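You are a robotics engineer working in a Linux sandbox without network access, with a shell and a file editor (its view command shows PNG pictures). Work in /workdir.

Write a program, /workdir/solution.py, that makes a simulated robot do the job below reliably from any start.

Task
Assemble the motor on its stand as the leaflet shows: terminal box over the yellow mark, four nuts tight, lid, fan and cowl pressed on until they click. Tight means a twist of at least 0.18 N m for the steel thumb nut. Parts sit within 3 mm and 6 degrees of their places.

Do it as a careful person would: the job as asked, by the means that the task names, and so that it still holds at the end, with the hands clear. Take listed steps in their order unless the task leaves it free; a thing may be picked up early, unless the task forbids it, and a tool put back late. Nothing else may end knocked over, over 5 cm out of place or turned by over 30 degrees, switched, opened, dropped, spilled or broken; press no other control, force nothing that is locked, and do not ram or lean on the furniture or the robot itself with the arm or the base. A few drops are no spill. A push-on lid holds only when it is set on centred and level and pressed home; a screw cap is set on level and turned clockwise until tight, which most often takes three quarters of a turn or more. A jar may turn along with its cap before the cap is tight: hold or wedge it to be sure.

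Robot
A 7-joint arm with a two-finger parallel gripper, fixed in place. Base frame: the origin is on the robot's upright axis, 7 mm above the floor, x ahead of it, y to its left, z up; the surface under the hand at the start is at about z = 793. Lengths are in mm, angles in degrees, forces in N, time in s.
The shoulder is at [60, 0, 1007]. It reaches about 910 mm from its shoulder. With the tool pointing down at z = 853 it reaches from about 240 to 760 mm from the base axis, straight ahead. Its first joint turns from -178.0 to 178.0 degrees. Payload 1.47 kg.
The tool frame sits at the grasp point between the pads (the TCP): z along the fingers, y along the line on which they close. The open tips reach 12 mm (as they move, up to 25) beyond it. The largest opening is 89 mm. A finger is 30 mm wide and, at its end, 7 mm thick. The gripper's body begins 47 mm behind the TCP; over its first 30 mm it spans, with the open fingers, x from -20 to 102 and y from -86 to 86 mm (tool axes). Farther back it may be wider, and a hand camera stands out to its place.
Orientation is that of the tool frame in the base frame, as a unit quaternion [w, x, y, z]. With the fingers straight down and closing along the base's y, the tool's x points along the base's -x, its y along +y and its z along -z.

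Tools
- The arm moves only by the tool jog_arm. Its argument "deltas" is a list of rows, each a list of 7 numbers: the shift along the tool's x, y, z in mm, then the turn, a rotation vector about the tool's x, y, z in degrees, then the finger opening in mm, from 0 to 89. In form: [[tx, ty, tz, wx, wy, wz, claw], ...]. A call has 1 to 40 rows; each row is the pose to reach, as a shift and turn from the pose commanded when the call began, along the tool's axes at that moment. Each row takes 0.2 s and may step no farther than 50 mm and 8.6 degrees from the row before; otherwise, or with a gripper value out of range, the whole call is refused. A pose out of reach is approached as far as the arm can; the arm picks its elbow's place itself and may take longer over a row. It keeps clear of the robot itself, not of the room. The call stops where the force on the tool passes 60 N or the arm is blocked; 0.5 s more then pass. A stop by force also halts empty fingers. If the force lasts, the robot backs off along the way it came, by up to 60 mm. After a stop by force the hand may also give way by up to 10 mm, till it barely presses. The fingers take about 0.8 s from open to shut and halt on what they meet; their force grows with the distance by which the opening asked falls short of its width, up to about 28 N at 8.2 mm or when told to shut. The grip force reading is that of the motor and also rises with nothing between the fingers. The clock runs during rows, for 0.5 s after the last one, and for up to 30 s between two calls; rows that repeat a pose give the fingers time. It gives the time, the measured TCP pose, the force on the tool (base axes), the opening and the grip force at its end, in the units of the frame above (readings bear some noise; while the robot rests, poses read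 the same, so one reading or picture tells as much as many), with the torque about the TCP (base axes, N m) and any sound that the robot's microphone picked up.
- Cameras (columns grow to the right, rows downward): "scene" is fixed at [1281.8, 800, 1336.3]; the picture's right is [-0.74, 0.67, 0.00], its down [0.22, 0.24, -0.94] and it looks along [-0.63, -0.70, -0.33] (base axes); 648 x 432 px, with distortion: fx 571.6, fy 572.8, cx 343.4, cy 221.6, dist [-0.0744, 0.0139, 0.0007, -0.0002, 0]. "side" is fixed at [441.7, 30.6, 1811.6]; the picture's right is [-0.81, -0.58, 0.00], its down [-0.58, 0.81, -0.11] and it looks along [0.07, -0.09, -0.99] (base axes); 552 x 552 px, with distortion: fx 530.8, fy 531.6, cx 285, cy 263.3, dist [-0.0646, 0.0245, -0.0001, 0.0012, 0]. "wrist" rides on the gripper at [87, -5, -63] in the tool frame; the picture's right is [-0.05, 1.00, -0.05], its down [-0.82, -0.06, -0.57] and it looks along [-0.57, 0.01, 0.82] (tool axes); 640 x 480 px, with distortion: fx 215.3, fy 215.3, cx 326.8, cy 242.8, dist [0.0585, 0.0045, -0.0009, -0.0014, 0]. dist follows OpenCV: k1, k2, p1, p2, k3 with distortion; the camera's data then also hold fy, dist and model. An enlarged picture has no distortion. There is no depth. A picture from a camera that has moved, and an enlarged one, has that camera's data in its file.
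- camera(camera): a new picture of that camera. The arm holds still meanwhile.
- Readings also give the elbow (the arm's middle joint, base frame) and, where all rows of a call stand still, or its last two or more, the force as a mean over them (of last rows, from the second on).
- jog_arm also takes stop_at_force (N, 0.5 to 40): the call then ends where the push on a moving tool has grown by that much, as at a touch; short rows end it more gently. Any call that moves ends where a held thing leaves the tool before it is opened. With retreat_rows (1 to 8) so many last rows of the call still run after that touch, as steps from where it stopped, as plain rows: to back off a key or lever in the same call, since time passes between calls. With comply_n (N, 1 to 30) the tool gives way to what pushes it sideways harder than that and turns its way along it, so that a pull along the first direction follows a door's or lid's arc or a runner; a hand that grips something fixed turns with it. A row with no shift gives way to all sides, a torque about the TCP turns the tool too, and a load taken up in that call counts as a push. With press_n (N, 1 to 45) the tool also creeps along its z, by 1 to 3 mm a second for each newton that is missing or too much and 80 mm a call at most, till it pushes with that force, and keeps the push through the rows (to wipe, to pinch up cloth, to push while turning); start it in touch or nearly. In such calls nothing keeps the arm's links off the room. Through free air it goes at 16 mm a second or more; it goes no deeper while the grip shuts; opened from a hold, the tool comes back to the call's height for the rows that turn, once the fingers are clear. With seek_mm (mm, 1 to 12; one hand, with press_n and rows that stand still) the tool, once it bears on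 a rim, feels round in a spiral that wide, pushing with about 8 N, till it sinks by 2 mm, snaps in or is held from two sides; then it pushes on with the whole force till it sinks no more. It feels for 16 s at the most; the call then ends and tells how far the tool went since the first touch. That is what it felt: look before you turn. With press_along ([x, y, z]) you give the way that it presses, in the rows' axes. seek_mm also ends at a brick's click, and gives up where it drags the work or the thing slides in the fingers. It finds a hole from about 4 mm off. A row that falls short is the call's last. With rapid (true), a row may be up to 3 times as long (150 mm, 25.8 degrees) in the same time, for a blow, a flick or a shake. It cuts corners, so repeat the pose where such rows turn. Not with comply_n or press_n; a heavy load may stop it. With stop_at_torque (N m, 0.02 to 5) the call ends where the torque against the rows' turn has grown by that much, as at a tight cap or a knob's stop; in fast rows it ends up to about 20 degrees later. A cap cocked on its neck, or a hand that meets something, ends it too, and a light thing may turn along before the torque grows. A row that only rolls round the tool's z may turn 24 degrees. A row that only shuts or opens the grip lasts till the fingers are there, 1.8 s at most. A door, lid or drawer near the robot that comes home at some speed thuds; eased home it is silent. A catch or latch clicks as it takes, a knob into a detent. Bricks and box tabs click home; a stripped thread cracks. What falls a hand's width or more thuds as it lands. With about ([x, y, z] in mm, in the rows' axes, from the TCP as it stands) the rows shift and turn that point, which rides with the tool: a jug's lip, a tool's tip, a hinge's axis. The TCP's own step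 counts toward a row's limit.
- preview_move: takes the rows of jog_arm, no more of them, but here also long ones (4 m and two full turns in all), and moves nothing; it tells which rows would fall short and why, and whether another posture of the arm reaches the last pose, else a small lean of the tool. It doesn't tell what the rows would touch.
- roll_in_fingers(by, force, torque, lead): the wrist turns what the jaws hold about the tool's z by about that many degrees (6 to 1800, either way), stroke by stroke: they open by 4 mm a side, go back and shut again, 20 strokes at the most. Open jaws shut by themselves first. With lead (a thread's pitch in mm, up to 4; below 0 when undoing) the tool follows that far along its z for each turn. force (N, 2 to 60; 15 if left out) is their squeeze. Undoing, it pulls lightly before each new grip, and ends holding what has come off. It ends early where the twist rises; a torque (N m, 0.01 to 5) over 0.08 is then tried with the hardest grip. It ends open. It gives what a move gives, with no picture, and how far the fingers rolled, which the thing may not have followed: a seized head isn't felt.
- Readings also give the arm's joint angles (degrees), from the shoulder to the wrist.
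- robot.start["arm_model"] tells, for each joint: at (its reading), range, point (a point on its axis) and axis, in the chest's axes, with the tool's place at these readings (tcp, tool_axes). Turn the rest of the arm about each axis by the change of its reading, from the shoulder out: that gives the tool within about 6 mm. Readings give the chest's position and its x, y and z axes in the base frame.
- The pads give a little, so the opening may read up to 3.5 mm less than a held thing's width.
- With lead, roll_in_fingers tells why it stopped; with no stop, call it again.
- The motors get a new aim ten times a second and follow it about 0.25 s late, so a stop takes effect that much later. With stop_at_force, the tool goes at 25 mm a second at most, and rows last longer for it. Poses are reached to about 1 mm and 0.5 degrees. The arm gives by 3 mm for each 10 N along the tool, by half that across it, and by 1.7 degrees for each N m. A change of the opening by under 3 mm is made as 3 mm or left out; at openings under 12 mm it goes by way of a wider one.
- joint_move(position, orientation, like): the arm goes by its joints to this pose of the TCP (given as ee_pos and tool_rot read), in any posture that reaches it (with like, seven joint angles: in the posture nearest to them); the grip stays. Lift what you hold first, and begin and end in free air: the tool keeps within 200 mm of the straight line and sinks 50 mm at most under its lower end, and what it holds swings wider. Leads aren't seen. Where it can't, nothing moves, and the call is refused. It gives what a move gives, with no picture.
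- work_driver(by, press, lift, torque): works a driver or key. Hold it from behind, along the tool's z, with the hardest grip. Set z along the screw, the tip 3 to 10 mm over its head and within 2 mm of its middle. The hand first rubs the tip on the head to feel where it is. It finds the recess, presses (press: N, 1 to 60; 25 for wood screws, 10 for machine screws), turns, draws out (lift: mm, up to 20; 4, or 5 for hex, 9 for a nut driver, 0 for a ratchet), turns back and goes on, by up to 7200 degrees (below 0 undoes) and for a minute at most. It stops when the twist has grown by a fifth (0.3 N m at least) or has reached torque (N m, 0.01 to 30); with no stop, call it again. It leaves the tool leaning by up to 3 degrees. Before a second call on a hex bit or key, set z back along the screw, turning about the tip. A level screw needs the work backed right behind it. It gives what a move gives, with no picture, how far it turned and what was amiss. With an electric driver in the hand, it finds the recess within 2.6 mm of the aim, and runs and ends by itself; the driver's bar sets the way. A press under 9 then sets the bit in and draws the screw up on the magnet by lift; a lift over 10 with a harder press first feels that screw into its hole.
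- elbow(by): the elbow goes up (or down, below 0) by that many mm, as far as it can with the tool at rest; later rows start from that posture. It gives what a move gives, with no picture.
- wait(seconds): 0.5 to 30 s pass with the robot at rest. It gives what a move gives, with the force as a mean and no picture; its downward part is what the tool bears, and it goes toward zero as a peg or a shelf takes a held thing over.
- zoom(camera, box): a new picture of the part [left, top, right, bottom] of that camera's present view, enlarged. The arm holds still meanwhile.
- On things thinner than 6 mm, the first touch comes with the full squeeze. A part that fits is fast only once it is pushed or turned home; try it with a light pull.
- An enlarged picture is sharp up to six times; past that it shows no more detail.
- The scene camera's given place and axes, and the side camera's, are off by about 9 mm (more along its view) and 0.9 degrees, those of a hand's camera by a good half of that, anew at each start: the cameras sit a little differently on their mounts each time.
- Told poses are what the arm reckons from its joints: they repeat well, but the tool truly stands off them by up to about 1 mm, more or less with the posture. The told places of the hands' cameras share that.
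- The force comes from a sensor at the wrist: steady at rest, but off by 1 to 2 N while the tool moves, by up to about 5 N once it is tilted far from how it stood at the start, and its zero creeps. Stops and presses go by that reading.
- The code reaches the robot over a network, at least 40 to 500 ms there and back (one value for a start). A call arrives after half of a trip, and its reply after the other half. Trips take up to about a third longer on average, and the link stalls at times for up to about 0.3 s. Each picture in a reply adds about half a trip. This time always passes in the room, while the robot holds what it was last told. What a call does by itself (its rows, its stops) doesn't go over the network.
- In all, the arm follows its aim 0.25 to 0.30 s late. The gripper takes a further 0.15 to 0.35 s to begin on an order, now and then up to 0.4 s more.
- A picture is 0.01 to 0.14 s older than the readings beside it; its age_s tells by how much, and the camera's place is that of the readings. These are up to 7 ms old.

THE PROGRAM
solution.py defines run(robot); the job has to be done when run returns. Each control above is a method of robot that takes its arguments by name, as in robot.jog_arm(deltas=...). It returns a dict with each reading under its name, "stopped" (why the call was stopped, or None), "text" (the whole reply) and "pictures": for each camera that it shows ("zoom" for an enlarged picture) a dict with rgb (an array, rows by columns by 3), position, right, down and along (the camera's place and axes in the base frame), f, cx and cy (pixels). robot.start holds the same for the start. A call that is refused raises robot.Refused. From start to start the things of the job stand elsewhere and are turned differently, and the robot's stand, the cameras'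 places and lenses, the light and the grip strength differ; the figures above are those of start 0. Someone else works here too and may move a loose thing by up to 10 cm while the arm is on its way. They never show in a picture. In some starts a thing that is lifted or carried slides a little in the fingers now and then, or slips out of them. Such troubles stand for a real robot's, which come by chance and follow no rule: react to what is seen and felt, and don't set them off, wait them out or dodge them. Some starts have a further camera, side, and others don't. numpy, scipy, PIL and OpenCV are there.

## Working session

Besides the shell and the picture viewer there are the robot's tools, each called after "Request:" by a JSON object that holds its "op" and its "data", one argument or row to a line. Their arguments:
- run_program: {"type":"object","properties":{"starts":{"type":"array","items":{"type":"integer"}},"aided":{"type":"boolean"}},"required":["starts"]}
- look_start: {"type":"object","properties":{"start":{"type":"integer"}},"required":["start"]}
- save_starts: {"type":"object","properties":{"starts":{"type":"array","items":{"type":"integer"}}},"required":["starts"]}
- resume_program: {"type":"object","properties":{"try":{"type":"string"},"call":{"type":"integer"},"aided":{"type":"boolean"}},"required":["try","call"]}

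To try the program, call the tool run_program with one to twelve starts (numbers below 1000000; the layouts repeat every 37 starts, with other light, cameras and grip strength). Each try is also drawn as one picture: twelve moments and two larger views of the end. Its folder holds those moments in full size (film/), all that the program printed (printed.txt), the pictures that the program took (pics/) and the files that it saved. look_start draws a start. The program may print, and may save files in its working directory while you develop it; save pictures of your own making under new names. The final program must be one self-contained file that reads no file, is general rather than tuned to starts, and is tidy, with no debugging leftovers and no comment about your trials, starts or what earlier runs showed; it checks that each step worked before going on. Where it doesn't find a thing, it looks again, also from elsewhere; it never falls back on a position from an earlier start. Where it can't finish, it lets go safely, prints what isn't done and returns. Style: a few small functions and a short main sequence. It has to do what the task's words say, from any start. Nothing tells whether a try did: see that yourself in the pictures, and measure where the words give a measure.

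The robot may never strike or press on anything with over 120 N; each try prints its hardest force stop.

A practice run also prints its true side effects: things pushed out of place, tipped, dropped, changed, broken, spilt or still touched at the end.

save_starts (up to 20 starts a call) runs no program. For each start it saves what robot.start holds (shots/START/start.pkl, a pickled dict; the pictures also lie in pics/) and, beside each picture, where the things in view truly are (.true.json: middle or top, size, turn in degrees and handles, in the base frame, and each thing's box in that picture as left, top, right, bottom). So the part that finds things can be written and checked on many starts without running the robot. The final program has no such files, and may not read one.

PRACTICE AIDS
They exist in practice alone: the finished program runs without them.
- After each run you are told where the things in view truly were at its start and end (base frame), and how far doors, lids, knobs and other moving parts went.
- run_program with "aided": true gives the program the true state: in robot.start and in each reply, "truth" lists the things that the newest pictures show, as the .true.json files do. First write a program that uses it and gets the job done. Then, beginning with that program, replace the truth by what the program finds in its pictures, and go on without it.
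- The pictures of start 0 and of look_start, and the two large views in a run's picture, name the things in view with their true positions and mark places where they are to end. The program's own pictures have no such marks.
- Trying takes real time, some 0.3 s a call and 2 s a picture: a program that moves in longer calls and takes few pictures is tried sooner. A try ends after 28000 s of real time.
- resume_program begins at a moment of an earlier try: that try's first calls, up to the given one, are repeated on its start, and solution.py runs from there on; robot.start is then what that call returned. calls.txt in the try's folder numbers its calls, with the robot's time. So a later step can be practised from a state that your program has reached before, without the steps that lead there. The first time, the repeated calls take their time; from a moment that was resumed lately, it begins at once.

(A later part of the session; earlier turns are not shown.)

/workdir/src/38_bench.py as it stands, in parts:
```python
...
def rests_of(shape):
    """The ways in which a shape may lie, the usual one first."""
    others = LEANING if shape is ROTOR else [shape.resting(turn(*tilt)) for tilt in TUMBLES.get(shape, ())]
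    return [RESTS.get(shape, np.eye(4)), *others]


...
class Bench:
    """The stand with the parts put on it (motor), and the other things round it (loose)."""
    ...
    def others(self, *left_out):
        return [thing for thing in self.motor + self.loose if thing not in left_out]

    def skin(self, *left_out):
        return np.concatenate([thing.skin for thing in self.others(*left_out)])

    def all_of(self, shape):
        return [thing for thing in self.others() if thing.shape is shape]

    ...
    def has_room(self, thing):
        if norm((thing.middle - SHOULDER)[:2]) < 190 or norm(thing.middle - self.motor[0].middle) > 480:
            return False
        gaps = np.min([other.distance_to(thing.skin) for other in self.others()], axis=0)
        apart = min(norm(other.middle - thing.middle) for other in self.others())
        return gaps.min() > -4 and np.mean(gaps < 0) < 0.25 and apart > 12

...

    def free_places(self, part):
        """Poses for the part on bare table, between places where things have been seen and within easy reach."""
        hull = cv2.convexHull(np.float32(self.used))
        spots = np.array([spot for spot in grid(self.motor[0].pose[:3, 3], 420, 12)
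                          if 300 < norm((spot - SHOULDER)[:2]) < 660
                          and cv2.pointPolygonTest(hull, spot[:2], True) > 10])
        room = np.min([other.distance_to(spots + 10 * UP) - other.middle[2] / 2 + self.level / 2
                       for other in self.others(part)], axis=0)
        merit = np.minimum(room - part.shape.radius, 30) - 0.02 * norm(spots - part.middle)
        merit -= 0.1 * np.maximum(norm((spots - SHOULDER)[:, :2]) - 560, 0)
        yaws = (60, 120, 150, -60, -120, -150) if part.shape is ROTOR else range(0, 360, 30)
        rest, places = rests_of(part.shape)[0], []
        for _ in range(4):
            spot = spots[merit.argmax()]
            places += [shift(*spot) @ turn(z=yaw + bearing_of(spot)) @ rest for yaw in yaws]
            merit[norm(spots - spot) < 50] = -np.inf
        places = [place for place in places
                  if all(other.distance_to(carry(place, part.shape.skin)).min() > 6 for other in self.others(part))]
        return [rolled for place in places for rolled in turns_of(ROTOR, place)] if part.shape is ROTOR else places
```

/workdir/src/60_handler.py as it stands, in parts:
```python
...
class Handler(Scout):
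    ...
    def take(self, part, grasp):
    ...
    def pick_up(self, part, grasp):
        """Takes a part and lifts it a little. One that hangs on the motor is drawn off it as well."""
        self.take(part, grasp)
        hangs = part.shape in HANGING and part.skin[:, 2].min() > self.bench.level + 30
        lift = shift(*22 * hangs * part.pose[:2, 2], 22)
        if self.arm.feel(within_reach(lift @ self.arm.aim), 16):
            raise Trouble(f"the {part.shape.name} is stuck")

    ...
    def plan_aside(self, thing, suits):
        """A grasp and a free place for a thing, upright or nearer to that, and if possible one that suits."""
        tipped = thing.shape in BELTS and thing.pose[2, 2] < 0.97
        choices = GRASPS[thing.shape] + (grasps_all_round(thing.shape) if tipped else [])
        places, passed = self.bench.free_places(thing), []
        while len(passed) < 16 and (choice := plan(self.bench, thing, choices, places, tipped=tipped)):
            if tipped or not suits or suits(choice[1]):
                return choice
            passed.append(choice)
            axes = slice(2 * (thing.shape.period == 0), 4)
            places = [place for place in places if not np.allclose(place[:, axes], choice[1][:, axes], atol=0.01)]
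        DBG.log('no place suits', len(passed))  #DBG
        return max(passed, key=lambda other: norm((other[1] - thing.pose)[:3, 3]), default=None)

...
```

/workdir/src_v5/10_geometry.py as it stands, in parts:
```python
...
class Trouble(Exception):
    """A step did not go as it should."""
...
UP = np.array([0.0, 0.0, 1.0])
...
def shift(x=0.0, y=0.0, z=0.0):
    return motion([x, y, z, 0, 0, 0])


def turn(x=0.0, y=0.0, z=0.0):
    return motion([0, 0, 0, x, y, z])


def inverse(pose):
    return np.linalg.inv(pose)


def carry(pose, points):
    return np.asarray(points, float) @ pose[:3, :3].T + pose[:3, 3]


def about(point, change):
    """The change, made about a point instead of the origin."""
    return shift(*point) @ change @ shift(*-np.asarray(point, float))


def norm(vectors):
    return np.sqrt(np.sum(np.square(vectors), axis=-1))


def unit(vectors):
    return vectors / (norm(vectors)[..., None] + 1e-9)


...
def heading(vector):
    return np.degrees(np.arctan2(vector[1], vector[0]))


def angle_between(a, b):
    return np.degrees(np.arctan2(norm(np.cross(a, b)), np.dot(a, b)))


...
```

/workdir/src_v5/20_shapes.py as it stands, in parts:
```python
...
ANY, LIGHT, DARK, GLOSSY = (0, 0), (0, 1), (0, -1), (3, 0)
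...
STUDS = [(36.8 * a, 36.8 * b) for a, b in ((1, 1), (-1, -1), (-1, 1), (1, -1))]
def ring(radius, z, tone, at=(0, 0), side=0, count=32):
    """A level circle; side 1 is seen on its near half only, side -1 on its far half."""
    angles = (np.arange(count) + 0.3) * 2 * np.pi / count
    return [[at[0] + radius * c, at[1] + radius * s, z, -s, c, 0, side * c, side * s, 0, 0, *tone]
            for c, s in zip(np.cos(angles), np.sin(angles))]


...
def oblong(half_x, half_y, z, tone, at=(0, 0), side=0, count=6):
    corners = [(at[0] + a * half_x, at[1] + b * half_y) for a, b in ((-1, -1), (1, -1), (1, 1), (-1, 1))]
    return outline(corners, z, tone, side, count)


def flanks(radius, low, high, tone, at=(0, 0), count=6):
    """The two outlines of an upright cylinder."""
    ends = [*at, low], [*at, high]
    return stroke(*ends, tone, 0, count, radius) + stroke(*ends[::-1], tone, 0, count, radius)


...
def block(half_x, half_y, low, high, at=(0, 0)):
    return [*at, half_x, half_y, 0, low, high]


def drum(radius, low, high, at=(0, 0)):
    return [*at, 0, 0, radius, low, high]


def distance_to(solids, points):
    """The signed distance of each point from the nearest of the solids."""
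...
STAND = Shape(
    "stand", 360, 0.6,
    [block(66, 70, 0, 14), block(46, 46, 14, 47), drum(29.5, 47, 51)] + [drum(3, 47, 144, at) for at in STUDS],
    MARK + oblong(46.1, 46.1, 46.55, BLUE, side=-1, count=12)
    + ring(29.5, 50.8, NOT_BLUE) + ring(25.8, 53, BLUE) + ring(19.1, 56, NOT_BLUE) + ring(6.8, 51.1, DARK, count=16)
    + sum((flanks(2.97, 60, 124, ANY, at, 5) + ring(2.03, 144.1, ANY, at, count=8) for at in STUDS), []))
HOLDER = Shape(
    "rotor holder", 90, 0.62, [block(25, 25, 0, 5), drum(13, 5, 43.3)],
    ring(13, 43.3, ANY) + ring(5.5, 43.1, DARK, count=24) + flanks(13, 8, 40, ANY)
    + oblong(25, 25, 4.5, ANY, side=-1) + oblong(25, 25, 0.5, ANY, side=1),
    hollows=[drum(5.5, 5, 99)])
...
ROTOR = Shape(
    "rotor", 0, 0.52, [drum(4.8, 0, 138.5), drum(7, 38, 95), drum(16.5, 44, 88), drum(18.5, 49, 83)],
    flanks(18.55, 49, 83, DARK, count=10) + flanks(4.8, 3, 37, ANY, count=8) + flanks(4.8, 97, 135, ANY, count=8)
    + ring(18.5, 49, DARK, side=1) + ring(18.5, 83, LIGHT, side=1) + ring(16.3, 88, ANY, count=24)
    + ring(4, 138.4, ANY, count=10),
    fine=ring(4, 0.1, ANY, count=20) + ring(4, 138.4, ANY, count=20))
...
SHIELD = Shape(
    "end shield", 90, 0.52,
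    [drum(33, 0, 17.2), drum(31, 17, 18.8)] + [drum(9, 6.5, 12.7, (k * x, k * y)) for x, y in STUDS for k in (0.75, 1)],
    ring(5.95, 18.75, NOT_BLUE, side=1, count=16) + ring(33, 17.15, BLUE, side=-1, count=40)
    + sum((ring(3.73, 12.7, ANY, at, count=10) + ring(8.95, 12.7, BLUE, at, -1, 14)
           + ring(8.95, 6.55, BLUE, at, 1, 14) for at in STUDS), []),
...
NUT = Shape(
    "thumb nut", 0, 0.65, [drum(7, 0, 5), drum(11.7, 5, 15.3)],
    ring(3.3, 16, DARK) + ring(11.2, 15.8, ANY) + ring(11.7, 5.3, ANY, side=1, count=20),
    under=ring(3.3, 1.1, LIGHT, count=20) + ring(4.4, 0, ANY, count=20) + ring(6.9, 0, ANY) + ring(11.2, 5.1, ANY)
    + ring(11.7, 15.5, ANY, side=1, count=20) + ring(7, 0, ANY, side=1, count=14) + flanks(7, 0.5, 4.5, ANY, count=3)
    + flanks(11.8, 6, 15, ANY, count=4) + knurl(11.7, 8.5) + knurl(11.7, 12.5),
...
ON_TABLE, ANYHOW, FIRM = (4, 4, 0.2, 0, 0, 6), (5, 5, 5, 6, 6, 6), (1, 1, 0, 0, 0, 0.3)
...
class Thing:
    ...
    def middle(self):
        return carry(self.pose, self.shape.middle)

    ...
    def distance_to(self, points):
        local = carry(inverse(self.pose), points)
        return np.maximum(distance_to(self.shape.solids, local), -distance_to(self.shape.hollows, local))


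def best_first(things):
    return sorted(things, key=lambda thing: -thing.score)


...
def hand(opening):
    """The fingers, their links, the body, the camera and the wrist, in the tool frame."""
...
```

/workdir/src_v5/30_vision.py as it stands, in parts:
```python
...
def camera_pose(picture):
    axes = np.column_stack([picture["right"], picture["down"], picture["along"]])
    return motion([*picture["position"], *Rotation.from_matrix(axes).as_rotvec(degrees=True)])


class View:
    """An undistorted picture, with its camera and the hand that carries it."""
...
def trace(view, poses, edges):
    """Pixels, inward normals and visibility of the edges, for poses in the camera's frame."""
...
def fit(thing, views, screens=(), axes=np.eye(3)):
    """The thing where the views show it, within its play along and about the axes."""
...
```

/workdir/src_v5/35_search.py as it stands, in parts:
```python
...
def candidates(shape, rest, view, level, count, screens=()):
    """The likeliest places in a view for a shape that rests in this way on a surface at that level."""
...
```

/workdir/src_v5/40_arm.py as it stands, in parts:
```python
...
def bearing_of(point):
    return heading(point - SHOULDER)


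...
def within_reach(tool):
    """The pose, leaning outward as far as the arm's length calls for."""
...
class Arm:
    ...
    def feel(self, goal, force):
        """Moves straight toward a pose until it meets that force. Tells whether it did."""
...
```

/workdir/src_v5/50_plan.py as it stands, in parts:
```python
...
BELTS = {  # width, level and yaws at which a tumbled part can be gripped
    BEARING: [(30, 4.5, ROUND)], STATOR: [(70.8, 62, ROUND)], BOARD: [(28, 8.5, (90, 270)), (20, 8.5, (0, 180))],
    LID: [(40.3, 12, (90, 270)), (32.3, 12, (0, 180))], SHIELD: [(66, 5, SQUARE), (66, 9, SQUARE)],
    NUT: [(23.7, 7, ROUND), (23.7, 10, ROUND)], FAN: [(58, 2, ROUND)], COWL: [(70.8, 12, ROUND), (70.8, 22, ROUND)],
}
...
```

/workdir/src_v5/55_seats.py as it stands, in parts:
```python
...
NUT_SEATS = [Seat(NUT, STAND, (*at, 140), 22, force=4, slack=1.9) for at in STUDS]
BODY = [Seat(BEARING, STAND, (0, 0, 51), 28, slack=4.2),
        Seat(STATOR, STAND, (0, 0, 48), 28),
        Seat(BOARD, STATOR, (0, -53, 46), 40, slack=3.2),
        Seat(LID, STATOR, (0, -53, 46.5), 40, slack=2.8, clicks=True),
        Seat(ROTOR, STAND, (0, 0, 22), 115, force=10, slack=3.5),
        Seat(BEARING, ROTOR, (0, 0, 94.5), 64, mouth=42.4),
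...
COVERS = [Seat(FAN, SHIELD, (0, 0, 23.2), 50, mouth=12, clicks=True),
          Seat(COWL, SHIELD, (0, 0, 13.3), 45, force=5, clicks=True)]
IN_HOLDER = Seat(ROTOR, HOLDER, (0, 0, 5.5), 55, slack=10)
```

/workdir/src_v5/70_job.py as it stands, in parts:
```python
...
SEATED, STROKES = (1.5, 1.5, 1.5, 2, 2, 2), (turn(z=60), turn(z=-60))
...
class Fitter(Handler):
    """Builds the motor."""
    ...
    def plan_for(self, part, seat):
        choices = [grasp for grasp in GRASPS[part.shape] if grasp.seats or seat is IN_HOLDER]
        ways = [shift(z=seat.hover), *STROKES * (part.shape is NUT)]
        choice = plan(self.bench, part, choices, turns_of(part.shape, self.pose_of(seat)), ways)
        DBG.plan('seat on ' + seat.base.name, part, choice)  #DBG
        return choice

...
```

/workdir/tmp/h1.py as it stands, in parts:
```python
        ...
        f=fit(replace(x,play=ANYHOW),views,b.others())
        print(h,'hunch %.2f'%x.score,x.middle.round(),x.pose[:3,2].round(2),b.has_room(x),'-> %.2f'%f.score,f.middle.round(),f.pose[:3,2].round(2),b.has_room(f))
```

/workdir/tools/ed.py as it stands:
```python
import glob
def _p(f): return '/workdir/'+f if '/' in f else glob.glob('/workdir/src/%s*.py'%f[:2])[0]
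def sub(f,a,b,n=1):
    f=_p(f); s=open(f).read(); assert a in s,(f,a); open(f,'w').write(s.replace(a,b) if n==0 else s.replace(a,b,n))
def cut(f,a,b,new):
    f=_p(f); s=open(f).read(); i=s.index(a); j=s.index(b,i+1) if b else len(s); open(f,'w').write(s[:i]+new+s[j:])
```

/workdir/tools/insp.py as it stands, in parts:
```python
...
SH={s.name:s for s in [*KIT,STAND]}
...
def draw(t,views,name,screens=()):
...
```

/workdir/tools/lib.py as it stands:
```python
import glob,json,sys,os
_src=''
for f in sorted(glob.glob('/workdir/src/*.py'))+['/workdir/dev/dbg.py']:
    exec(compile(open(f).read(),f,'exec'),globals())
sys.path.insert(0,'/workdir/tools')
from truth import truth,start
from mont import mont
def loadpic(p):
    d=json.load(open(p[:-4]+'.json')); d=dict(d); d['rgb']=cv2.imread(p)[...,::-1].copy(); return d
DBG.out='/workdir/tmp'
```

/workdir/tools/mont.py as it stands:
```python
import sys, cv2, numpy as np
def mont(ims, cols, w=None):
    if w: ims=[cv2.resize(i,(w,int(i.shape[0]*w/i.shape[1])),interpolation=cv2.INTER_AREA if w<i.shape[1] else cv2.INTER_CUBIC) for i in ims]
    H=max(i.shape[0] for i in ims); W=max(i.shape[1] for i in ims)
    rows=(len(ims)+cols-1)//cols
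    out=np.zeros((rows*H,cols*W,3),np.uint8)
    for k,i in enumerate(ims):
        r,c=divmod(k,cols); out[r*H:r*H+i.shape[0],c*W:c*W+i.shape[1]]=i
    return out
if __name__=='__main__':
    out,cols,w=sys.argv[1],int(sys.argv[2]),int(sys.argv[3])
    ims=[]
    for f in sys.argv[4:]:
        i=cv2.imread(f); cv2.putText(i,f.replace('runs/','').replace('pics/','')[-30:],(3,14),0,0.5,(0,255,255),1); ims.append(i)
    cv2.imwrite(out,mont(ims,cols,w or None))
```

View /workdir/tmp/m.png

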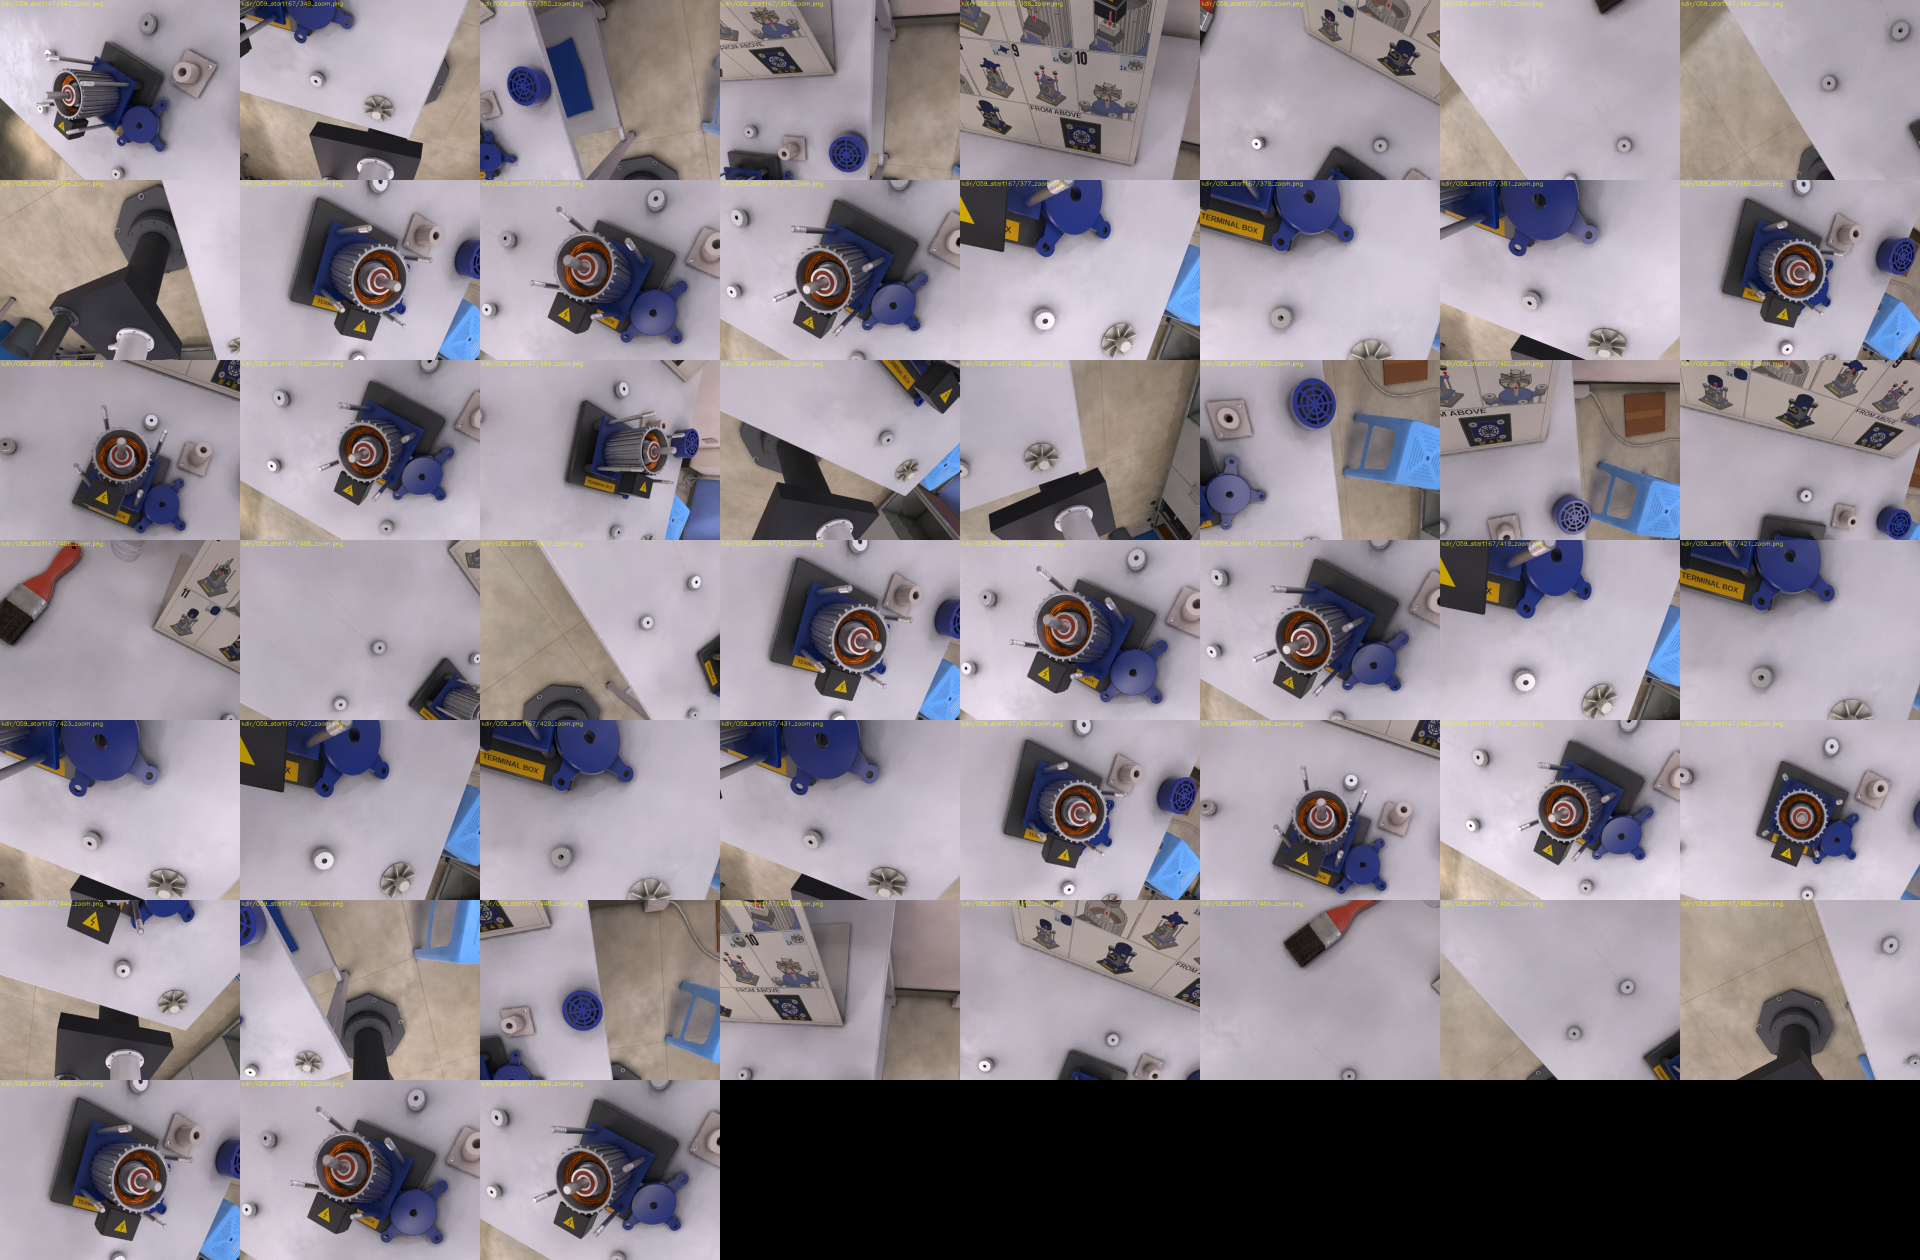

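```bash
cd /workdir && cat > tmp/st.py <<'EOF'
exec(open('/workdir/tools/insp.py').read())
MOUNT=camera_pose(dict(position=[87,-5,-63],right=[-0.05,1,-0.05],down=[-0.82,-0.06,-0.57],along=[-0.57,0.01,0.82]))
def load(run):
    d=pickle.load(open('/workdir/tmp/state_%s.pkl'%run,'rb')); T=lambda L:[Thing(SH[n],*r) for n,*r in L]
    b=Bench(T(d['motor'])[0]); b.motor,b.loose,b.used=T(d['motor']),T(d['loose']),d['used']
    def V(n):
        p=loadpic('/workdir/runs/%s/pics/%03d_zoom.png'%(run,n)); return View(p,d['c'],Thing(hand(89),camera_pose(p)@inverse(MOUNT)))
    return b,V
EOF
cat > tmp/s1.py <<'EOF'
exec(open('/workdir/tmp/st.py').read())
b,V=load('059_start167'); views=[V(n) for n in (368,370,375)]
mid=np.array([544,91,828.]); out=heading(mid-b.motor[0].middle); R=[]
for tilt in (0,8,16,24):
    p=about(mid,turn(z=out)@turn(y=tilt)@turn(z=-out))@shift(*mid)@turn(z=-163)@shift(*-SHIELD.middle)
    f=fit(Thing(SHIELD,p,ANYHOW),views,b.others()); R.append(f)
    print(tilt,'%.2f'%f.score,f.middle.round(1),f.pose[:3,2].round(2),angle_between(f.pose[:3,2],UP).round(),b.has_room(f))
f=best_first(R)[0]; draw(f,views,'hg',b.others())
g=b.motor[0].distance_to(f.skin); print(g.min(),np.mean(g<0), carry(inverse(b.motor[0].pose),f.skin[g.argmin()]), carry(inverse(b.motor[0].pose),f.middle))
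pickle.dump(f.pose,open('/workdir/tmp/sh167.pkl','wb'))
for h in (0,7,14):
    hs=best_first(x for v in views for x in candidates(SHIELD,np.eye(4),v,b.level+h,3,b.others()))
    for x in hs[:3]:
        f=fit(replace(x,play=ANYHOW),views,b.others())
        print(h,'hunch %.2f'%x.score,x.middle.round(),b.has_room(x),'-> %.2f'%f.score,f.middle.round(),f.pose[:3,2].round(2),b.has_room(f))
EOF
python3 tmp/s1.py;  python3 tools/mont.py tmp/m.png 3 620 tmp/hg1.png tmp/hg2.png runs/059_start167/pics/381_zoom.png runs/059_start167/pics/007_zoom.png runs/059_start167/pics/010_zoom.png runs/059_start167/pics/015_zoom.png
```

```text
0 1.14 [542.8  91.3 827.5] [-0.05 -0.26  0.97] 15.0 False
8 1.14 [542.8  91.3 827.6] [-0.05 -0.26  0.96] 15.0 False
16 1.14 [542.8  91.3 827.7] [-0.05 -0.26  0.96] 15.0 False
24 1.13 [542.8  91.3 827.7] [-0.05 -0.26  0.96] 15.0 False
-16.24060750177449 0.13485714285714287 [29.76 -4.14 30.48] [ 74.57 -17.39  21.13]
0 hunch 0.62 [542.  91. 816.] False -> 0.98 [542.  91. 825.] [-0.03 -0.15  0.99] False
0 hunch 0.35 [473.  70. 816.] False -> 0.60 [473.  70. 818.] [-0.05 -0.24  0.97] True
0 hunch 0.32 [565.  20. 816.] True -> 0.48 [565.  22. 816.] [-0.1  -0.07  0.99] True
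7 hunch 0.63 [544.  92. 823.] False -> 1.14 [543.  91. 827.] [-0.05 -0.26  0.97] False
7 hunch 0.50 [542.  92. 823.] False -> 1.07 [543.  91. 827.] [-0.02 -0.21  0.98] False
7 hunch 0.40 [474.  66. 823.] True -> 0.58 [473.  69. 821.] [ 0.03 -0.2   0.98] True
14 hunch 0.75 [543.  92. 830.] False -> 1.15 [543.  91. 828.] [-0.05 -0.26  0.97] False
14 hunch 0.35 [475.  65. 830.] True -> 0.58 [473.  68. 824.] [ 0.12 -0.16  0.98] True
14 hunch 0.33 [543.  89. 830.] False -> 0.32 [543.  91. 826.] [ 0.01 -0.12  0.99] False
```

View /workdir/tmp/m.png

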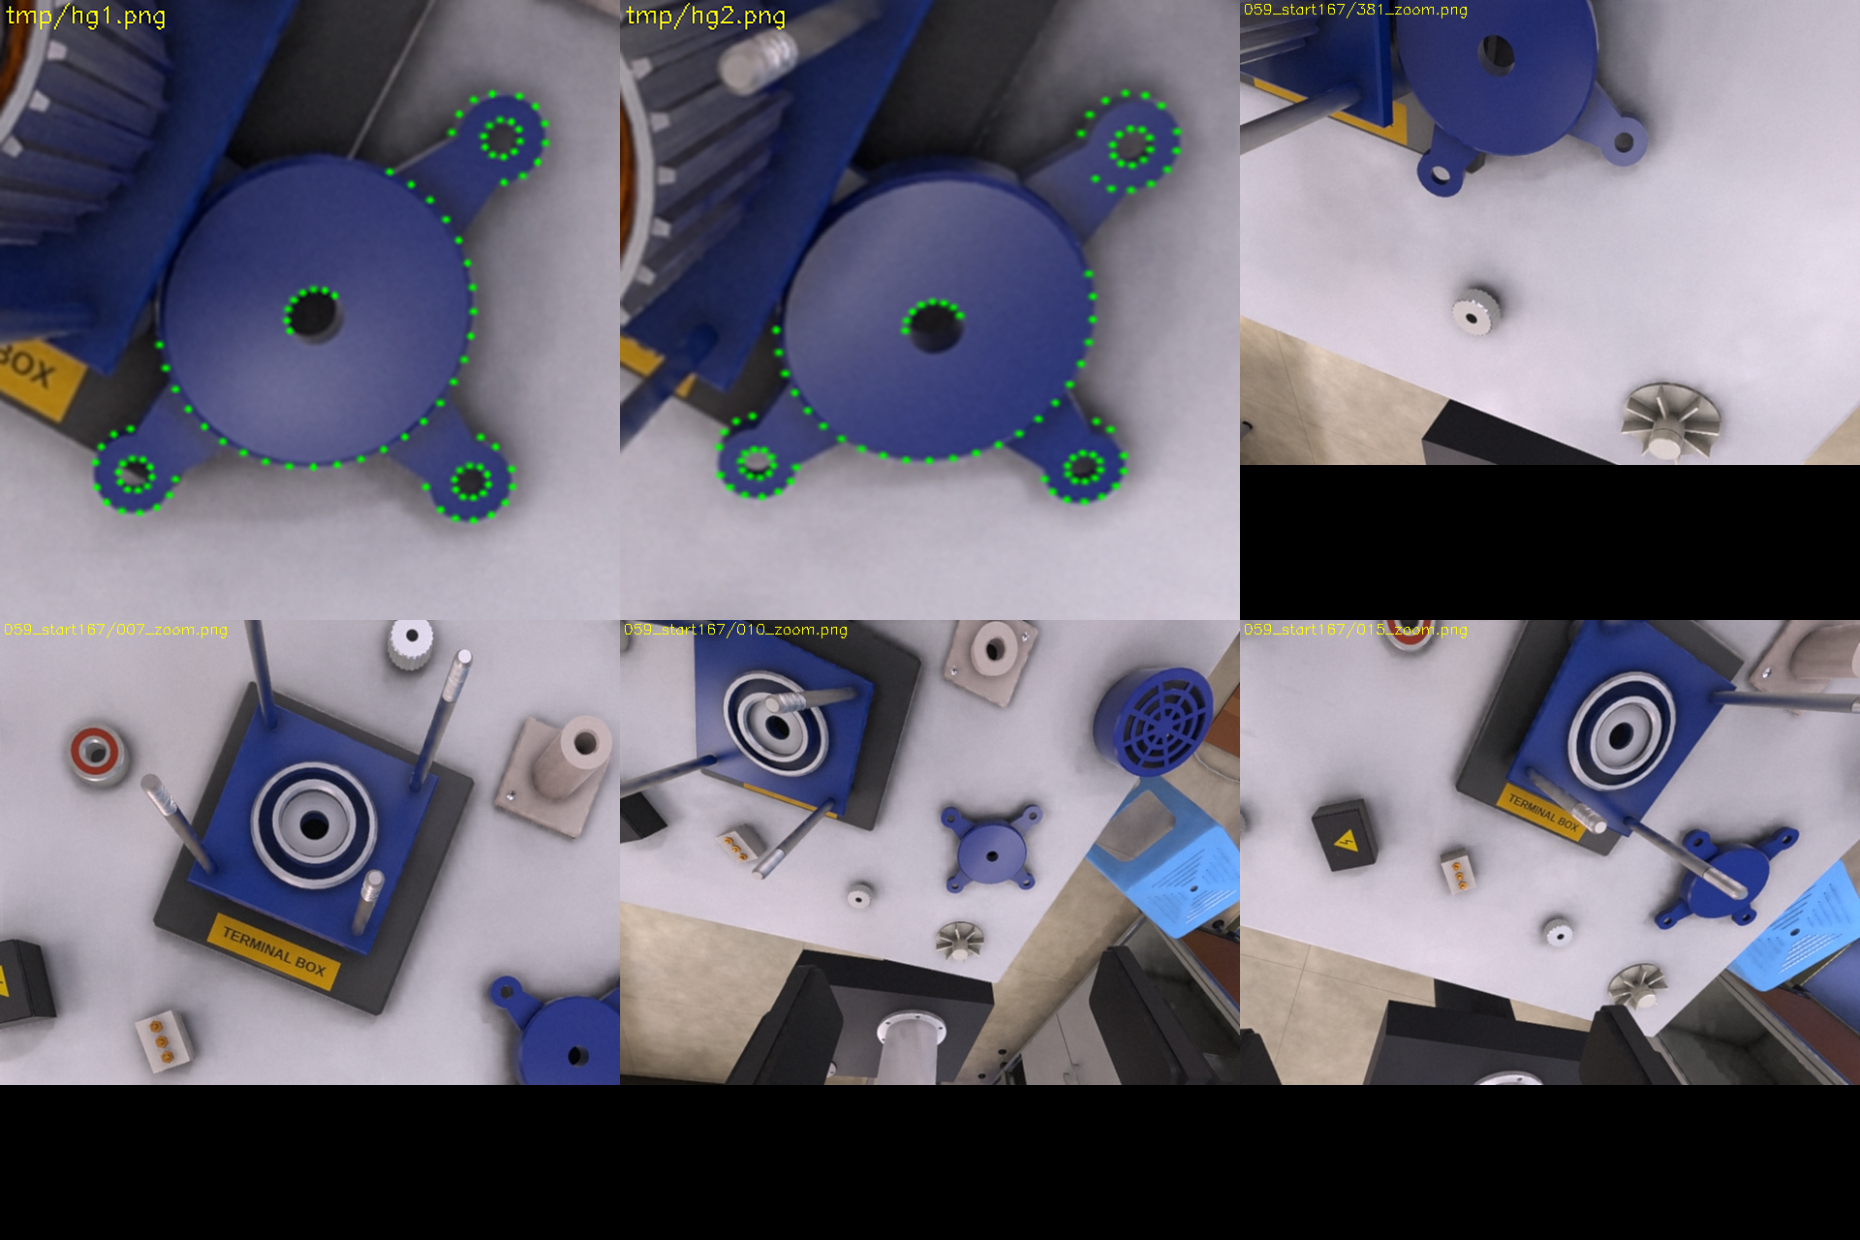

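```bash
cd /workdir && cat > tmp/s2.py <<'EOF'
exec(open('/workdir/tmp/st.py').read())
b,V=load('057_start157'); st=b.motor[0]
E=np.float32([[*e,0] for e in oblong(46,46,40,ANY,side=1,count=30)+oblong(66,70,14,ANY,count=30)+sum((flanks(6,14,40,ANY,at,8)+ring(6,14,ANY,at,side=1,count=16) for at in STUDS),[])])
for k,n in enumerate((749,751)):
    v=V(n); im=cv2.resize(cv2.convertScaleAbs(v.picture['rgb'][...,::-1],alpha=1.8),None,fx=1.5,fy=1.5,interpolation=cv2.INTER_CUBIC)
    px,_,f,_=trace(v,inverse(v.pose)@st.pose,E)
    for u in (px[f]+.5+.5j)*1.5-.5-.5j: cv2.circle(im,(int(u.real*16),int(u.imag*16)),24,(0,0,255),-1,cv2.LINE_AA,4)
    cv2.imwrite('/workdir/tmp/hg%d.png'%k,im)
EOF
python3 tmp/s2.py;  python3 tools/mont.py tmp/m.png 2 900 tmp/hg0.png tmp/hg1.png
```

```text
(no output)
```

View /workdir/tmp/m.png

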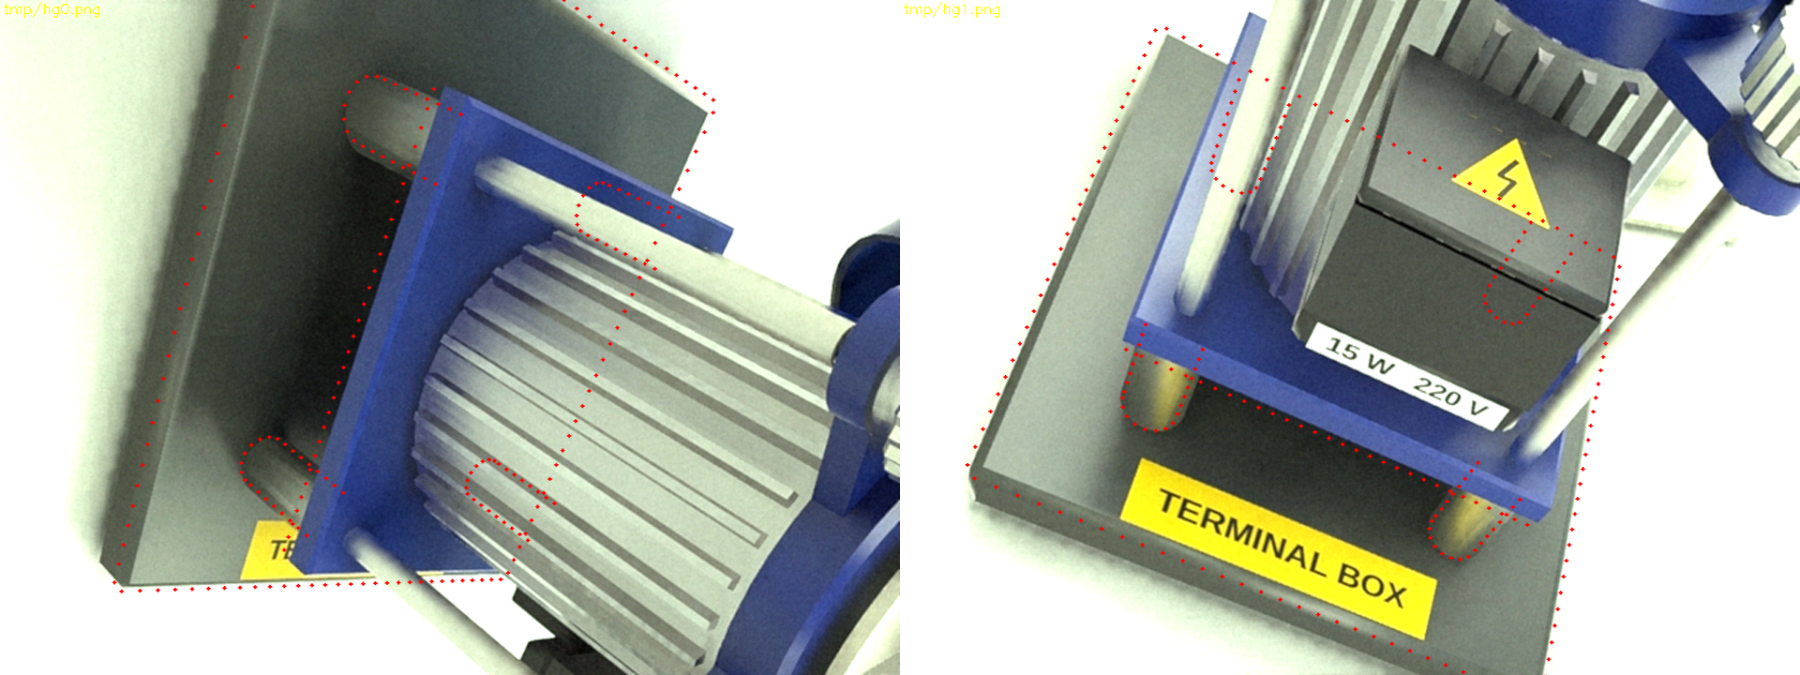

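```bash
cd /workdir && nproc && rm -rf src_v5 && cp -r src src_v5 && cat > tmp/e.py <<'EOF'
exec(open('/workdir/tools/ed.py').read())
sub('20','''    [block(66, 70, 0, 14), block(46, 46, 14, 47), drum(29.5, 47, 51)] + [drum(3, 47, 144, at) for at in STUDS],
''','''    [block(66, 70, 0, 14), block(46, 46, 40, 47), drum(29.5, 47, 51)]
    + [drum(*post, at) for at in STUDS for post in ((6, 14, 40), (3, 47, 144))],
''')
EOF
python3 tmp/e.py; cat > tools/near.py <<'EOF'
exec(open('/workdir/tmp/st.py').read())
import multiprocessing as mp
DBG.log=lambda *a:None; cv2.setNumThreads(1)
STANDS=[(600,224,-101),(343,426,-53),(499,331,-106),(506,273,-98),(430,356,-50),(457,269,-96),(324,466,-42),(570,163,-97),(468,482,-28),(533,379,-129),(517,434,-105)]
SEATS=BODY+NUT_SEATS+COVERS
def world(k,done):
    x,y,a=STANDS[k%len(STANDS)]; b=Bench(Thing(STAND,shift(x,y,797)@turn(z=a),FIRM))
    for seat in SEATS[:done]:
        base=b.all_of(seat.base)[0].pose
        b.motor.append(Thing(seat.shape,shift(z=-5*(seat.shape is NUT))@shift(*carry(base,seat.at))@turn(z=heading(base[:3,0])),SEATED))
    fr=shift(x,y,797)@turn(z=bearing_of(np.array([x,y,0])))
    b.used+=[carry(fr,[p,q,0])[:2] for p in (-180,120) for q in (-240,240)]
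    b.loose.append(Thing(HOLDER,b.motor[0].pose@shift(105,95,0)))
    f=Fitter.__new__(Fitter); f.bench=b; f.load=None; return f
def drop(f,shape,rng,rest):
    st=f.bench.motor[0].pose
    while True:
        side=turn(z=90*rng.integers(4)); d=rng.uniform(40,66+0.8*shape.radius); y=rng.uniform(-60,60); yaw=rng.uniform(0,360); best=None
        for tilt in range(0,46,3):
            p=side@shift(d,y,0)@turn(y=tilt)@turn(z=yaw)@shift(*-carry(rest,shape.middle))@rest; s=carry(p,shape.skin)
            z=np.max(14*((abs(s[:,0])<64.5)&(abs(s[:,1])<68.5))-s[:,2])
            if best and z>best[0]+.01: break
            best=(z,st@shift(z=z)@p,tilt)
        t=Thing(shape,best[1],ANYHOW,1)
        if min(o.distance_to(t.skin).min() for o in f.bench.others())>-1.6: return t,d,y,best[2],heading(side[:3,0])
def job(a):
    done,k=a; rng=np.random.default_rng(k+100*done); f=world(k,done); seat=SEATS[done]; rs=rests_of(seat.shape)
    ri=0 if k%3 or seat.shape is ROTOR else rng.integers(len(rs))
    t,d,y,tilt,side=drop(f,seat.shape,rng,rs[ri]); f.bench.loose.append(t)
    c=f.plan_for(t,IN_HOLDER if seat.shape is ROTOR else seat); how='seat'
    if not c: c=f.plan_aside(t,None); how='aside' if c else 'NONE'
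    w=norm(f.bench.way_out(t)[0][:2]) if hasattr(f.bench,'way_out') else 0
    return '%s[d%d y%d s%d t%d r%d w%d]'%(how,d,y,side,tilt,ri,w)
if __name__=='__main__':
    P=mp.Pool(2)
    for done in map(int,sys.argv[2:]):
        R=P.map(job,[(done,k) for k in range(int(sys.argv[1]))])
        print(SEATS[done].shape.name,done,{h:sum(r.startswith(h) for r in R) for h in ('seat','aside','NONE')},' '.join(r for r in R if r[0]=='N' or os.environ.get('ALL')),flush=True)
EOF
time timeout 560 python3 tools/near.py 16 0 1 2 3 4 5 6 7 11 12
```

```text
2
ball bearing 0 {'seat': 3, 'aside': 6, 'NONE': 7} NONE[d50 y-55 s180 t6 r1 w0] NONE[d63 y27 s89 t0 r0 w0] NONE[d56 y-2 s0 t0 r1 w0] NONE[d53 y-15 s180 t0 r0 w0] NONE[d51 y12 s-90 t0 r0 w0] NONE[d59 y12 s0 t0 r0 w0] NONE[d53 y24 s0 t0 r0 w0]
stator 1 {'seat': 11, 'aside': 5, 'NONE': 0} 
terminal board 2 {'seat': 2, 'aside': 11, 'NONE': 3} NONE[d62 y-1 s89 t0 r0 w0] NONE[d53 y59 s89 t0 r0 w0] NONE[d52 y-2 s180 t0 r0 w0]
terminal box lid 3 {'seat': 3, 'aside': 11, 'NONE': 2} NONE[d49 y-18 s0 t0 r0 w0] NONE[d67 y16 s89 t0 r0 w0]
rotor 4 {'seat': 9, 'aside': 6, 'NONE': 1} NONE[d84 y54 s180 t0 r0 w0]
ball bearing 5 {'seat': 3, 'aside': 5, 'NONE': 8} NONE[d64 y-9 s-90 t0 r0 w0] NONE[d59 y-51 s0 t0 r0 w0] NONE[d40 y11 s-90 t0 r0 w0] NONE[d54 y-4 s89 t0 r1 w0] NONE[d49 y11 s180 t0 r0 w0] NONE[d57 y-35 s89 t0 r0 w0] NONE[d57 y-27 s-90 t0 r0 w0] NONE[d50 y3 s-90 t0 r0 w0]
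end shield 6 {'seat': 11, 'aside': 3, 'NONE': 2} NONE[d99 y-31 s89 t12 r0 w0] NONE[d63 y-11 s-90 t0 r1 w0]
thumb nut 7 {'seat': 3, 'aside': 3, 'NONE': 10} NONE[d49 y51 s89 t0 r0 w0] NONE[d47 y9 s0 t0 r0 w0] NONE[d43 y18 s0 t0 r0 w0] NONE[d55 y1 s0 t0 r3 w0] NONE[d61 y-2 s89 t0 r0 w0] NONE[d62 y-1 s180 t0 r3 w0] NONE[d51 y52 s89 t0 r0 w0] NONE[d58 y45 s89 t0 r0 w0] NONE[d49 y-45 s180 t0 r0 w0] NONE[d57 y22 s-90 t3 r1 w0]
cooling fan 11 {'seat': 8, 'aside': 6, 'NONE': 2} NONE[d64 y6 s-90 t0 r0 w0] NONE[d45 y3 s180 t0 r0 w0]
fan cowl 12 {'seat': 12, 'aside': 4, 'NONE': 0} 
real	2m18.042s
user	3m56.145s
sys	0m3.876s
```

```bash
cd /workdir && cat > tmp/e.py <<'EOF'
exec(open('/workdir/tools/ed.py').read())
sub('38','''    def free_places(self, part):''','''    def way_out(self, part, gripper):
        """Shifts that lift a gripped part clear, drawing it out first if it hangs on the motor or reaches under it."""
        def gap(start, end):
            swept = skin + np.linspace(start, end, int(norm(end - start) / 4) + 2)[:, None]
            return min(other.distance_to(swept[swept[..., 2] > self.level + 17]).min(initial=9) for other in self.motor)

        skin, outward = np.r_[part.skin[::2], gripper.skin], (part.middle - self.motor[0].middle) * [1, 1, 0]
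        if 40 < norm(outward) < 140 and gap(0 * UP, 160 * UP) < 0:
            for length, lift, yaw in product(range(10, 90, 10), (22 * UP, 12 * UP, 3 * UP), (0, 25, -25, 50, -50)):
                out = lift + length * carry(turn(z=yaw), unit(outward))
                if gap(0 * UP, lift) > -1.5 and gap(lift, out) > -1.5 and gap(out, out + 160 * UP) > 2.5:
                    return [lift, out, out + 18 * UP]
        return [22 * UP]

    def free_places(self, part):''')
cut('60','''        """Takes a part and lifts it a little.''','''            raise Trouble(f"the {part.shape.name} is stuck")''','''        self.take(part, grasp)
        start, gripper = self.arm.aim, Thing(hand(round(self.width)), self.arm.pose)
        if any(self.arm.feel(within_reach(shift(*step) @ start), 16) for step in self.bench.way_out(part, gripper)):
''')
sub('60','''        tipped = thing.shape in BELTS and thing.pose[2, 2] < 0.97
''','''        tipped = thing.shape in BELTS and (thing.pose[2, 2] < 0.97 or thing.pose[2, 3] > self.bench.level + 5)
''')
sub('tools/near.py',"w=norm(f.bench.way_out(t)[0][:2]) if hasattr(f.bench,'way_out') else 0","""w=0
    if c:
        g=Thing(hand(round(c[0].width)),t.pose@c[0].pose); way=f.bench.way_out(t,g); w=norm(way[-1][:2])
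        sw=np.r_[t.skin,g.skin]+way[-1]*[1,1,0]+np.arange(3,160,3)[:,None,None]*UP; sw=sw[sw[...,2]>797+17]
        pen=min(o.distance_to(sw).min() for o in f.bench.motor)
        if pen<-.5: how='NOWAY%.0f'%pen""")
EOF
python3 tmp/e.py; time timeout 570 python3 tools/near.py 16 0 1 2 3 4 5 6 7 11 12
```

```text
ball bearing 0 {'seat': 3, 'aside': 6, 'NONE': 7} NONE[d50 y-55 s180 t6 r1 w0] NONE[d63 y27 s89 t0 r0 w0] NONE[d56 y-2 s0 t0 r1 w0] NONE[d53 y-15 s180 t0 r0 w0] NONE[d51 y12 s-90 t0 r0 w0] NONE[d59 y12 s0 t0 r0 w0] NONE[d53 y24 s0 t0 r0 w0]
stator 1 {'seat': 11, 'aside': 5, 'NONE': 0} 
terminal board 2 {'seat': 2, 'aside': 11, 'NONE': 3} NONE[d62 y-1 s89 t0 r0 w0] NONE[d53 y59 s89 t0 r0 w0] NONE[d52 y-2 s180 t0 r0 w0]
terminal box lid 3 {'seat': 3, 'aside': 10, 'NONE': 1} NONE[d49 y-18 s0 t0 r0 w0] NOWAY-4[d54 y-42 s0 t0 r3 w0] NOWAY-4[d57 y7 s180 t0 r0 w0]
rotor 4 {'seat': 9, 'aside': 4, 'NONE': 1} NOWAY-4[d60 y57 s0 t0 r0 w0] NONE[d84 y54 s180 t0 r0 w0] NOWAY-12[d84 y6 s-90 t6 r0 w0]
ball bearing 5 {'seat': 3, 'aside': 5, 'NONE': 7} NONE[d64 y-9 s-90 t0 r0 w0] NONE[d59 y-51 s0 t0 r0 w0] NONE[d40 y11 s-90 t0 r0 w0] NONE[d54 y-4 s89 t0 r1 w0] NONE[d49 y11 s180 t0 r0 w0] NOWAY-5[d48 y52 s180 t0 r0 w0] NONE[d57 y-27 s-90 t0 r0 w0] NONE[d50 y3 s-90 t0 r0 w0]
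end shield 6 {'seat': 11, 'aside': 2, 'NONE': 2} NONE[d99 y-31 s89 t12 r0 w0] NOWAY-12[d58 y47 s-90 t0 r1 w0] NONE[d63 y-11 s-90 t0 r1 w0]
thumb nut 7 {'seat': 3, 'aside': 4, 'NONE': 9} NONE[d49 y51 s89 t0 r0 w0] NONE[d47 y9 s0 t0 r0 w0] NONE[d43 y18 s0 t0 r0 w0] NONE[d55 y1 s0 t0 r3 w0] NONE[d62 y-1 s180 t0 r3 w0] NONE[d51 y52 s89 t0 r0 w0] NONE[d58 y45 s89 t0 r0 w0] NONE[d49 y-45 s180 t0 r0 w0] NONE[d57 y22 s-90 t3 r1 w0]
cooling fan 11 {'seat': 8, 'aside': 6, 'NONE': 2} NONE[d64 y6 s-90 t0 r0 w0] NONE[d45 y3 s180 t0 r0 w0]
fan cowl 12 {'seat': 12, 'aside': 4, 'NONE': 0} 
real	4m11.419s
user	7m45.870s
sys	0m1.865s
```

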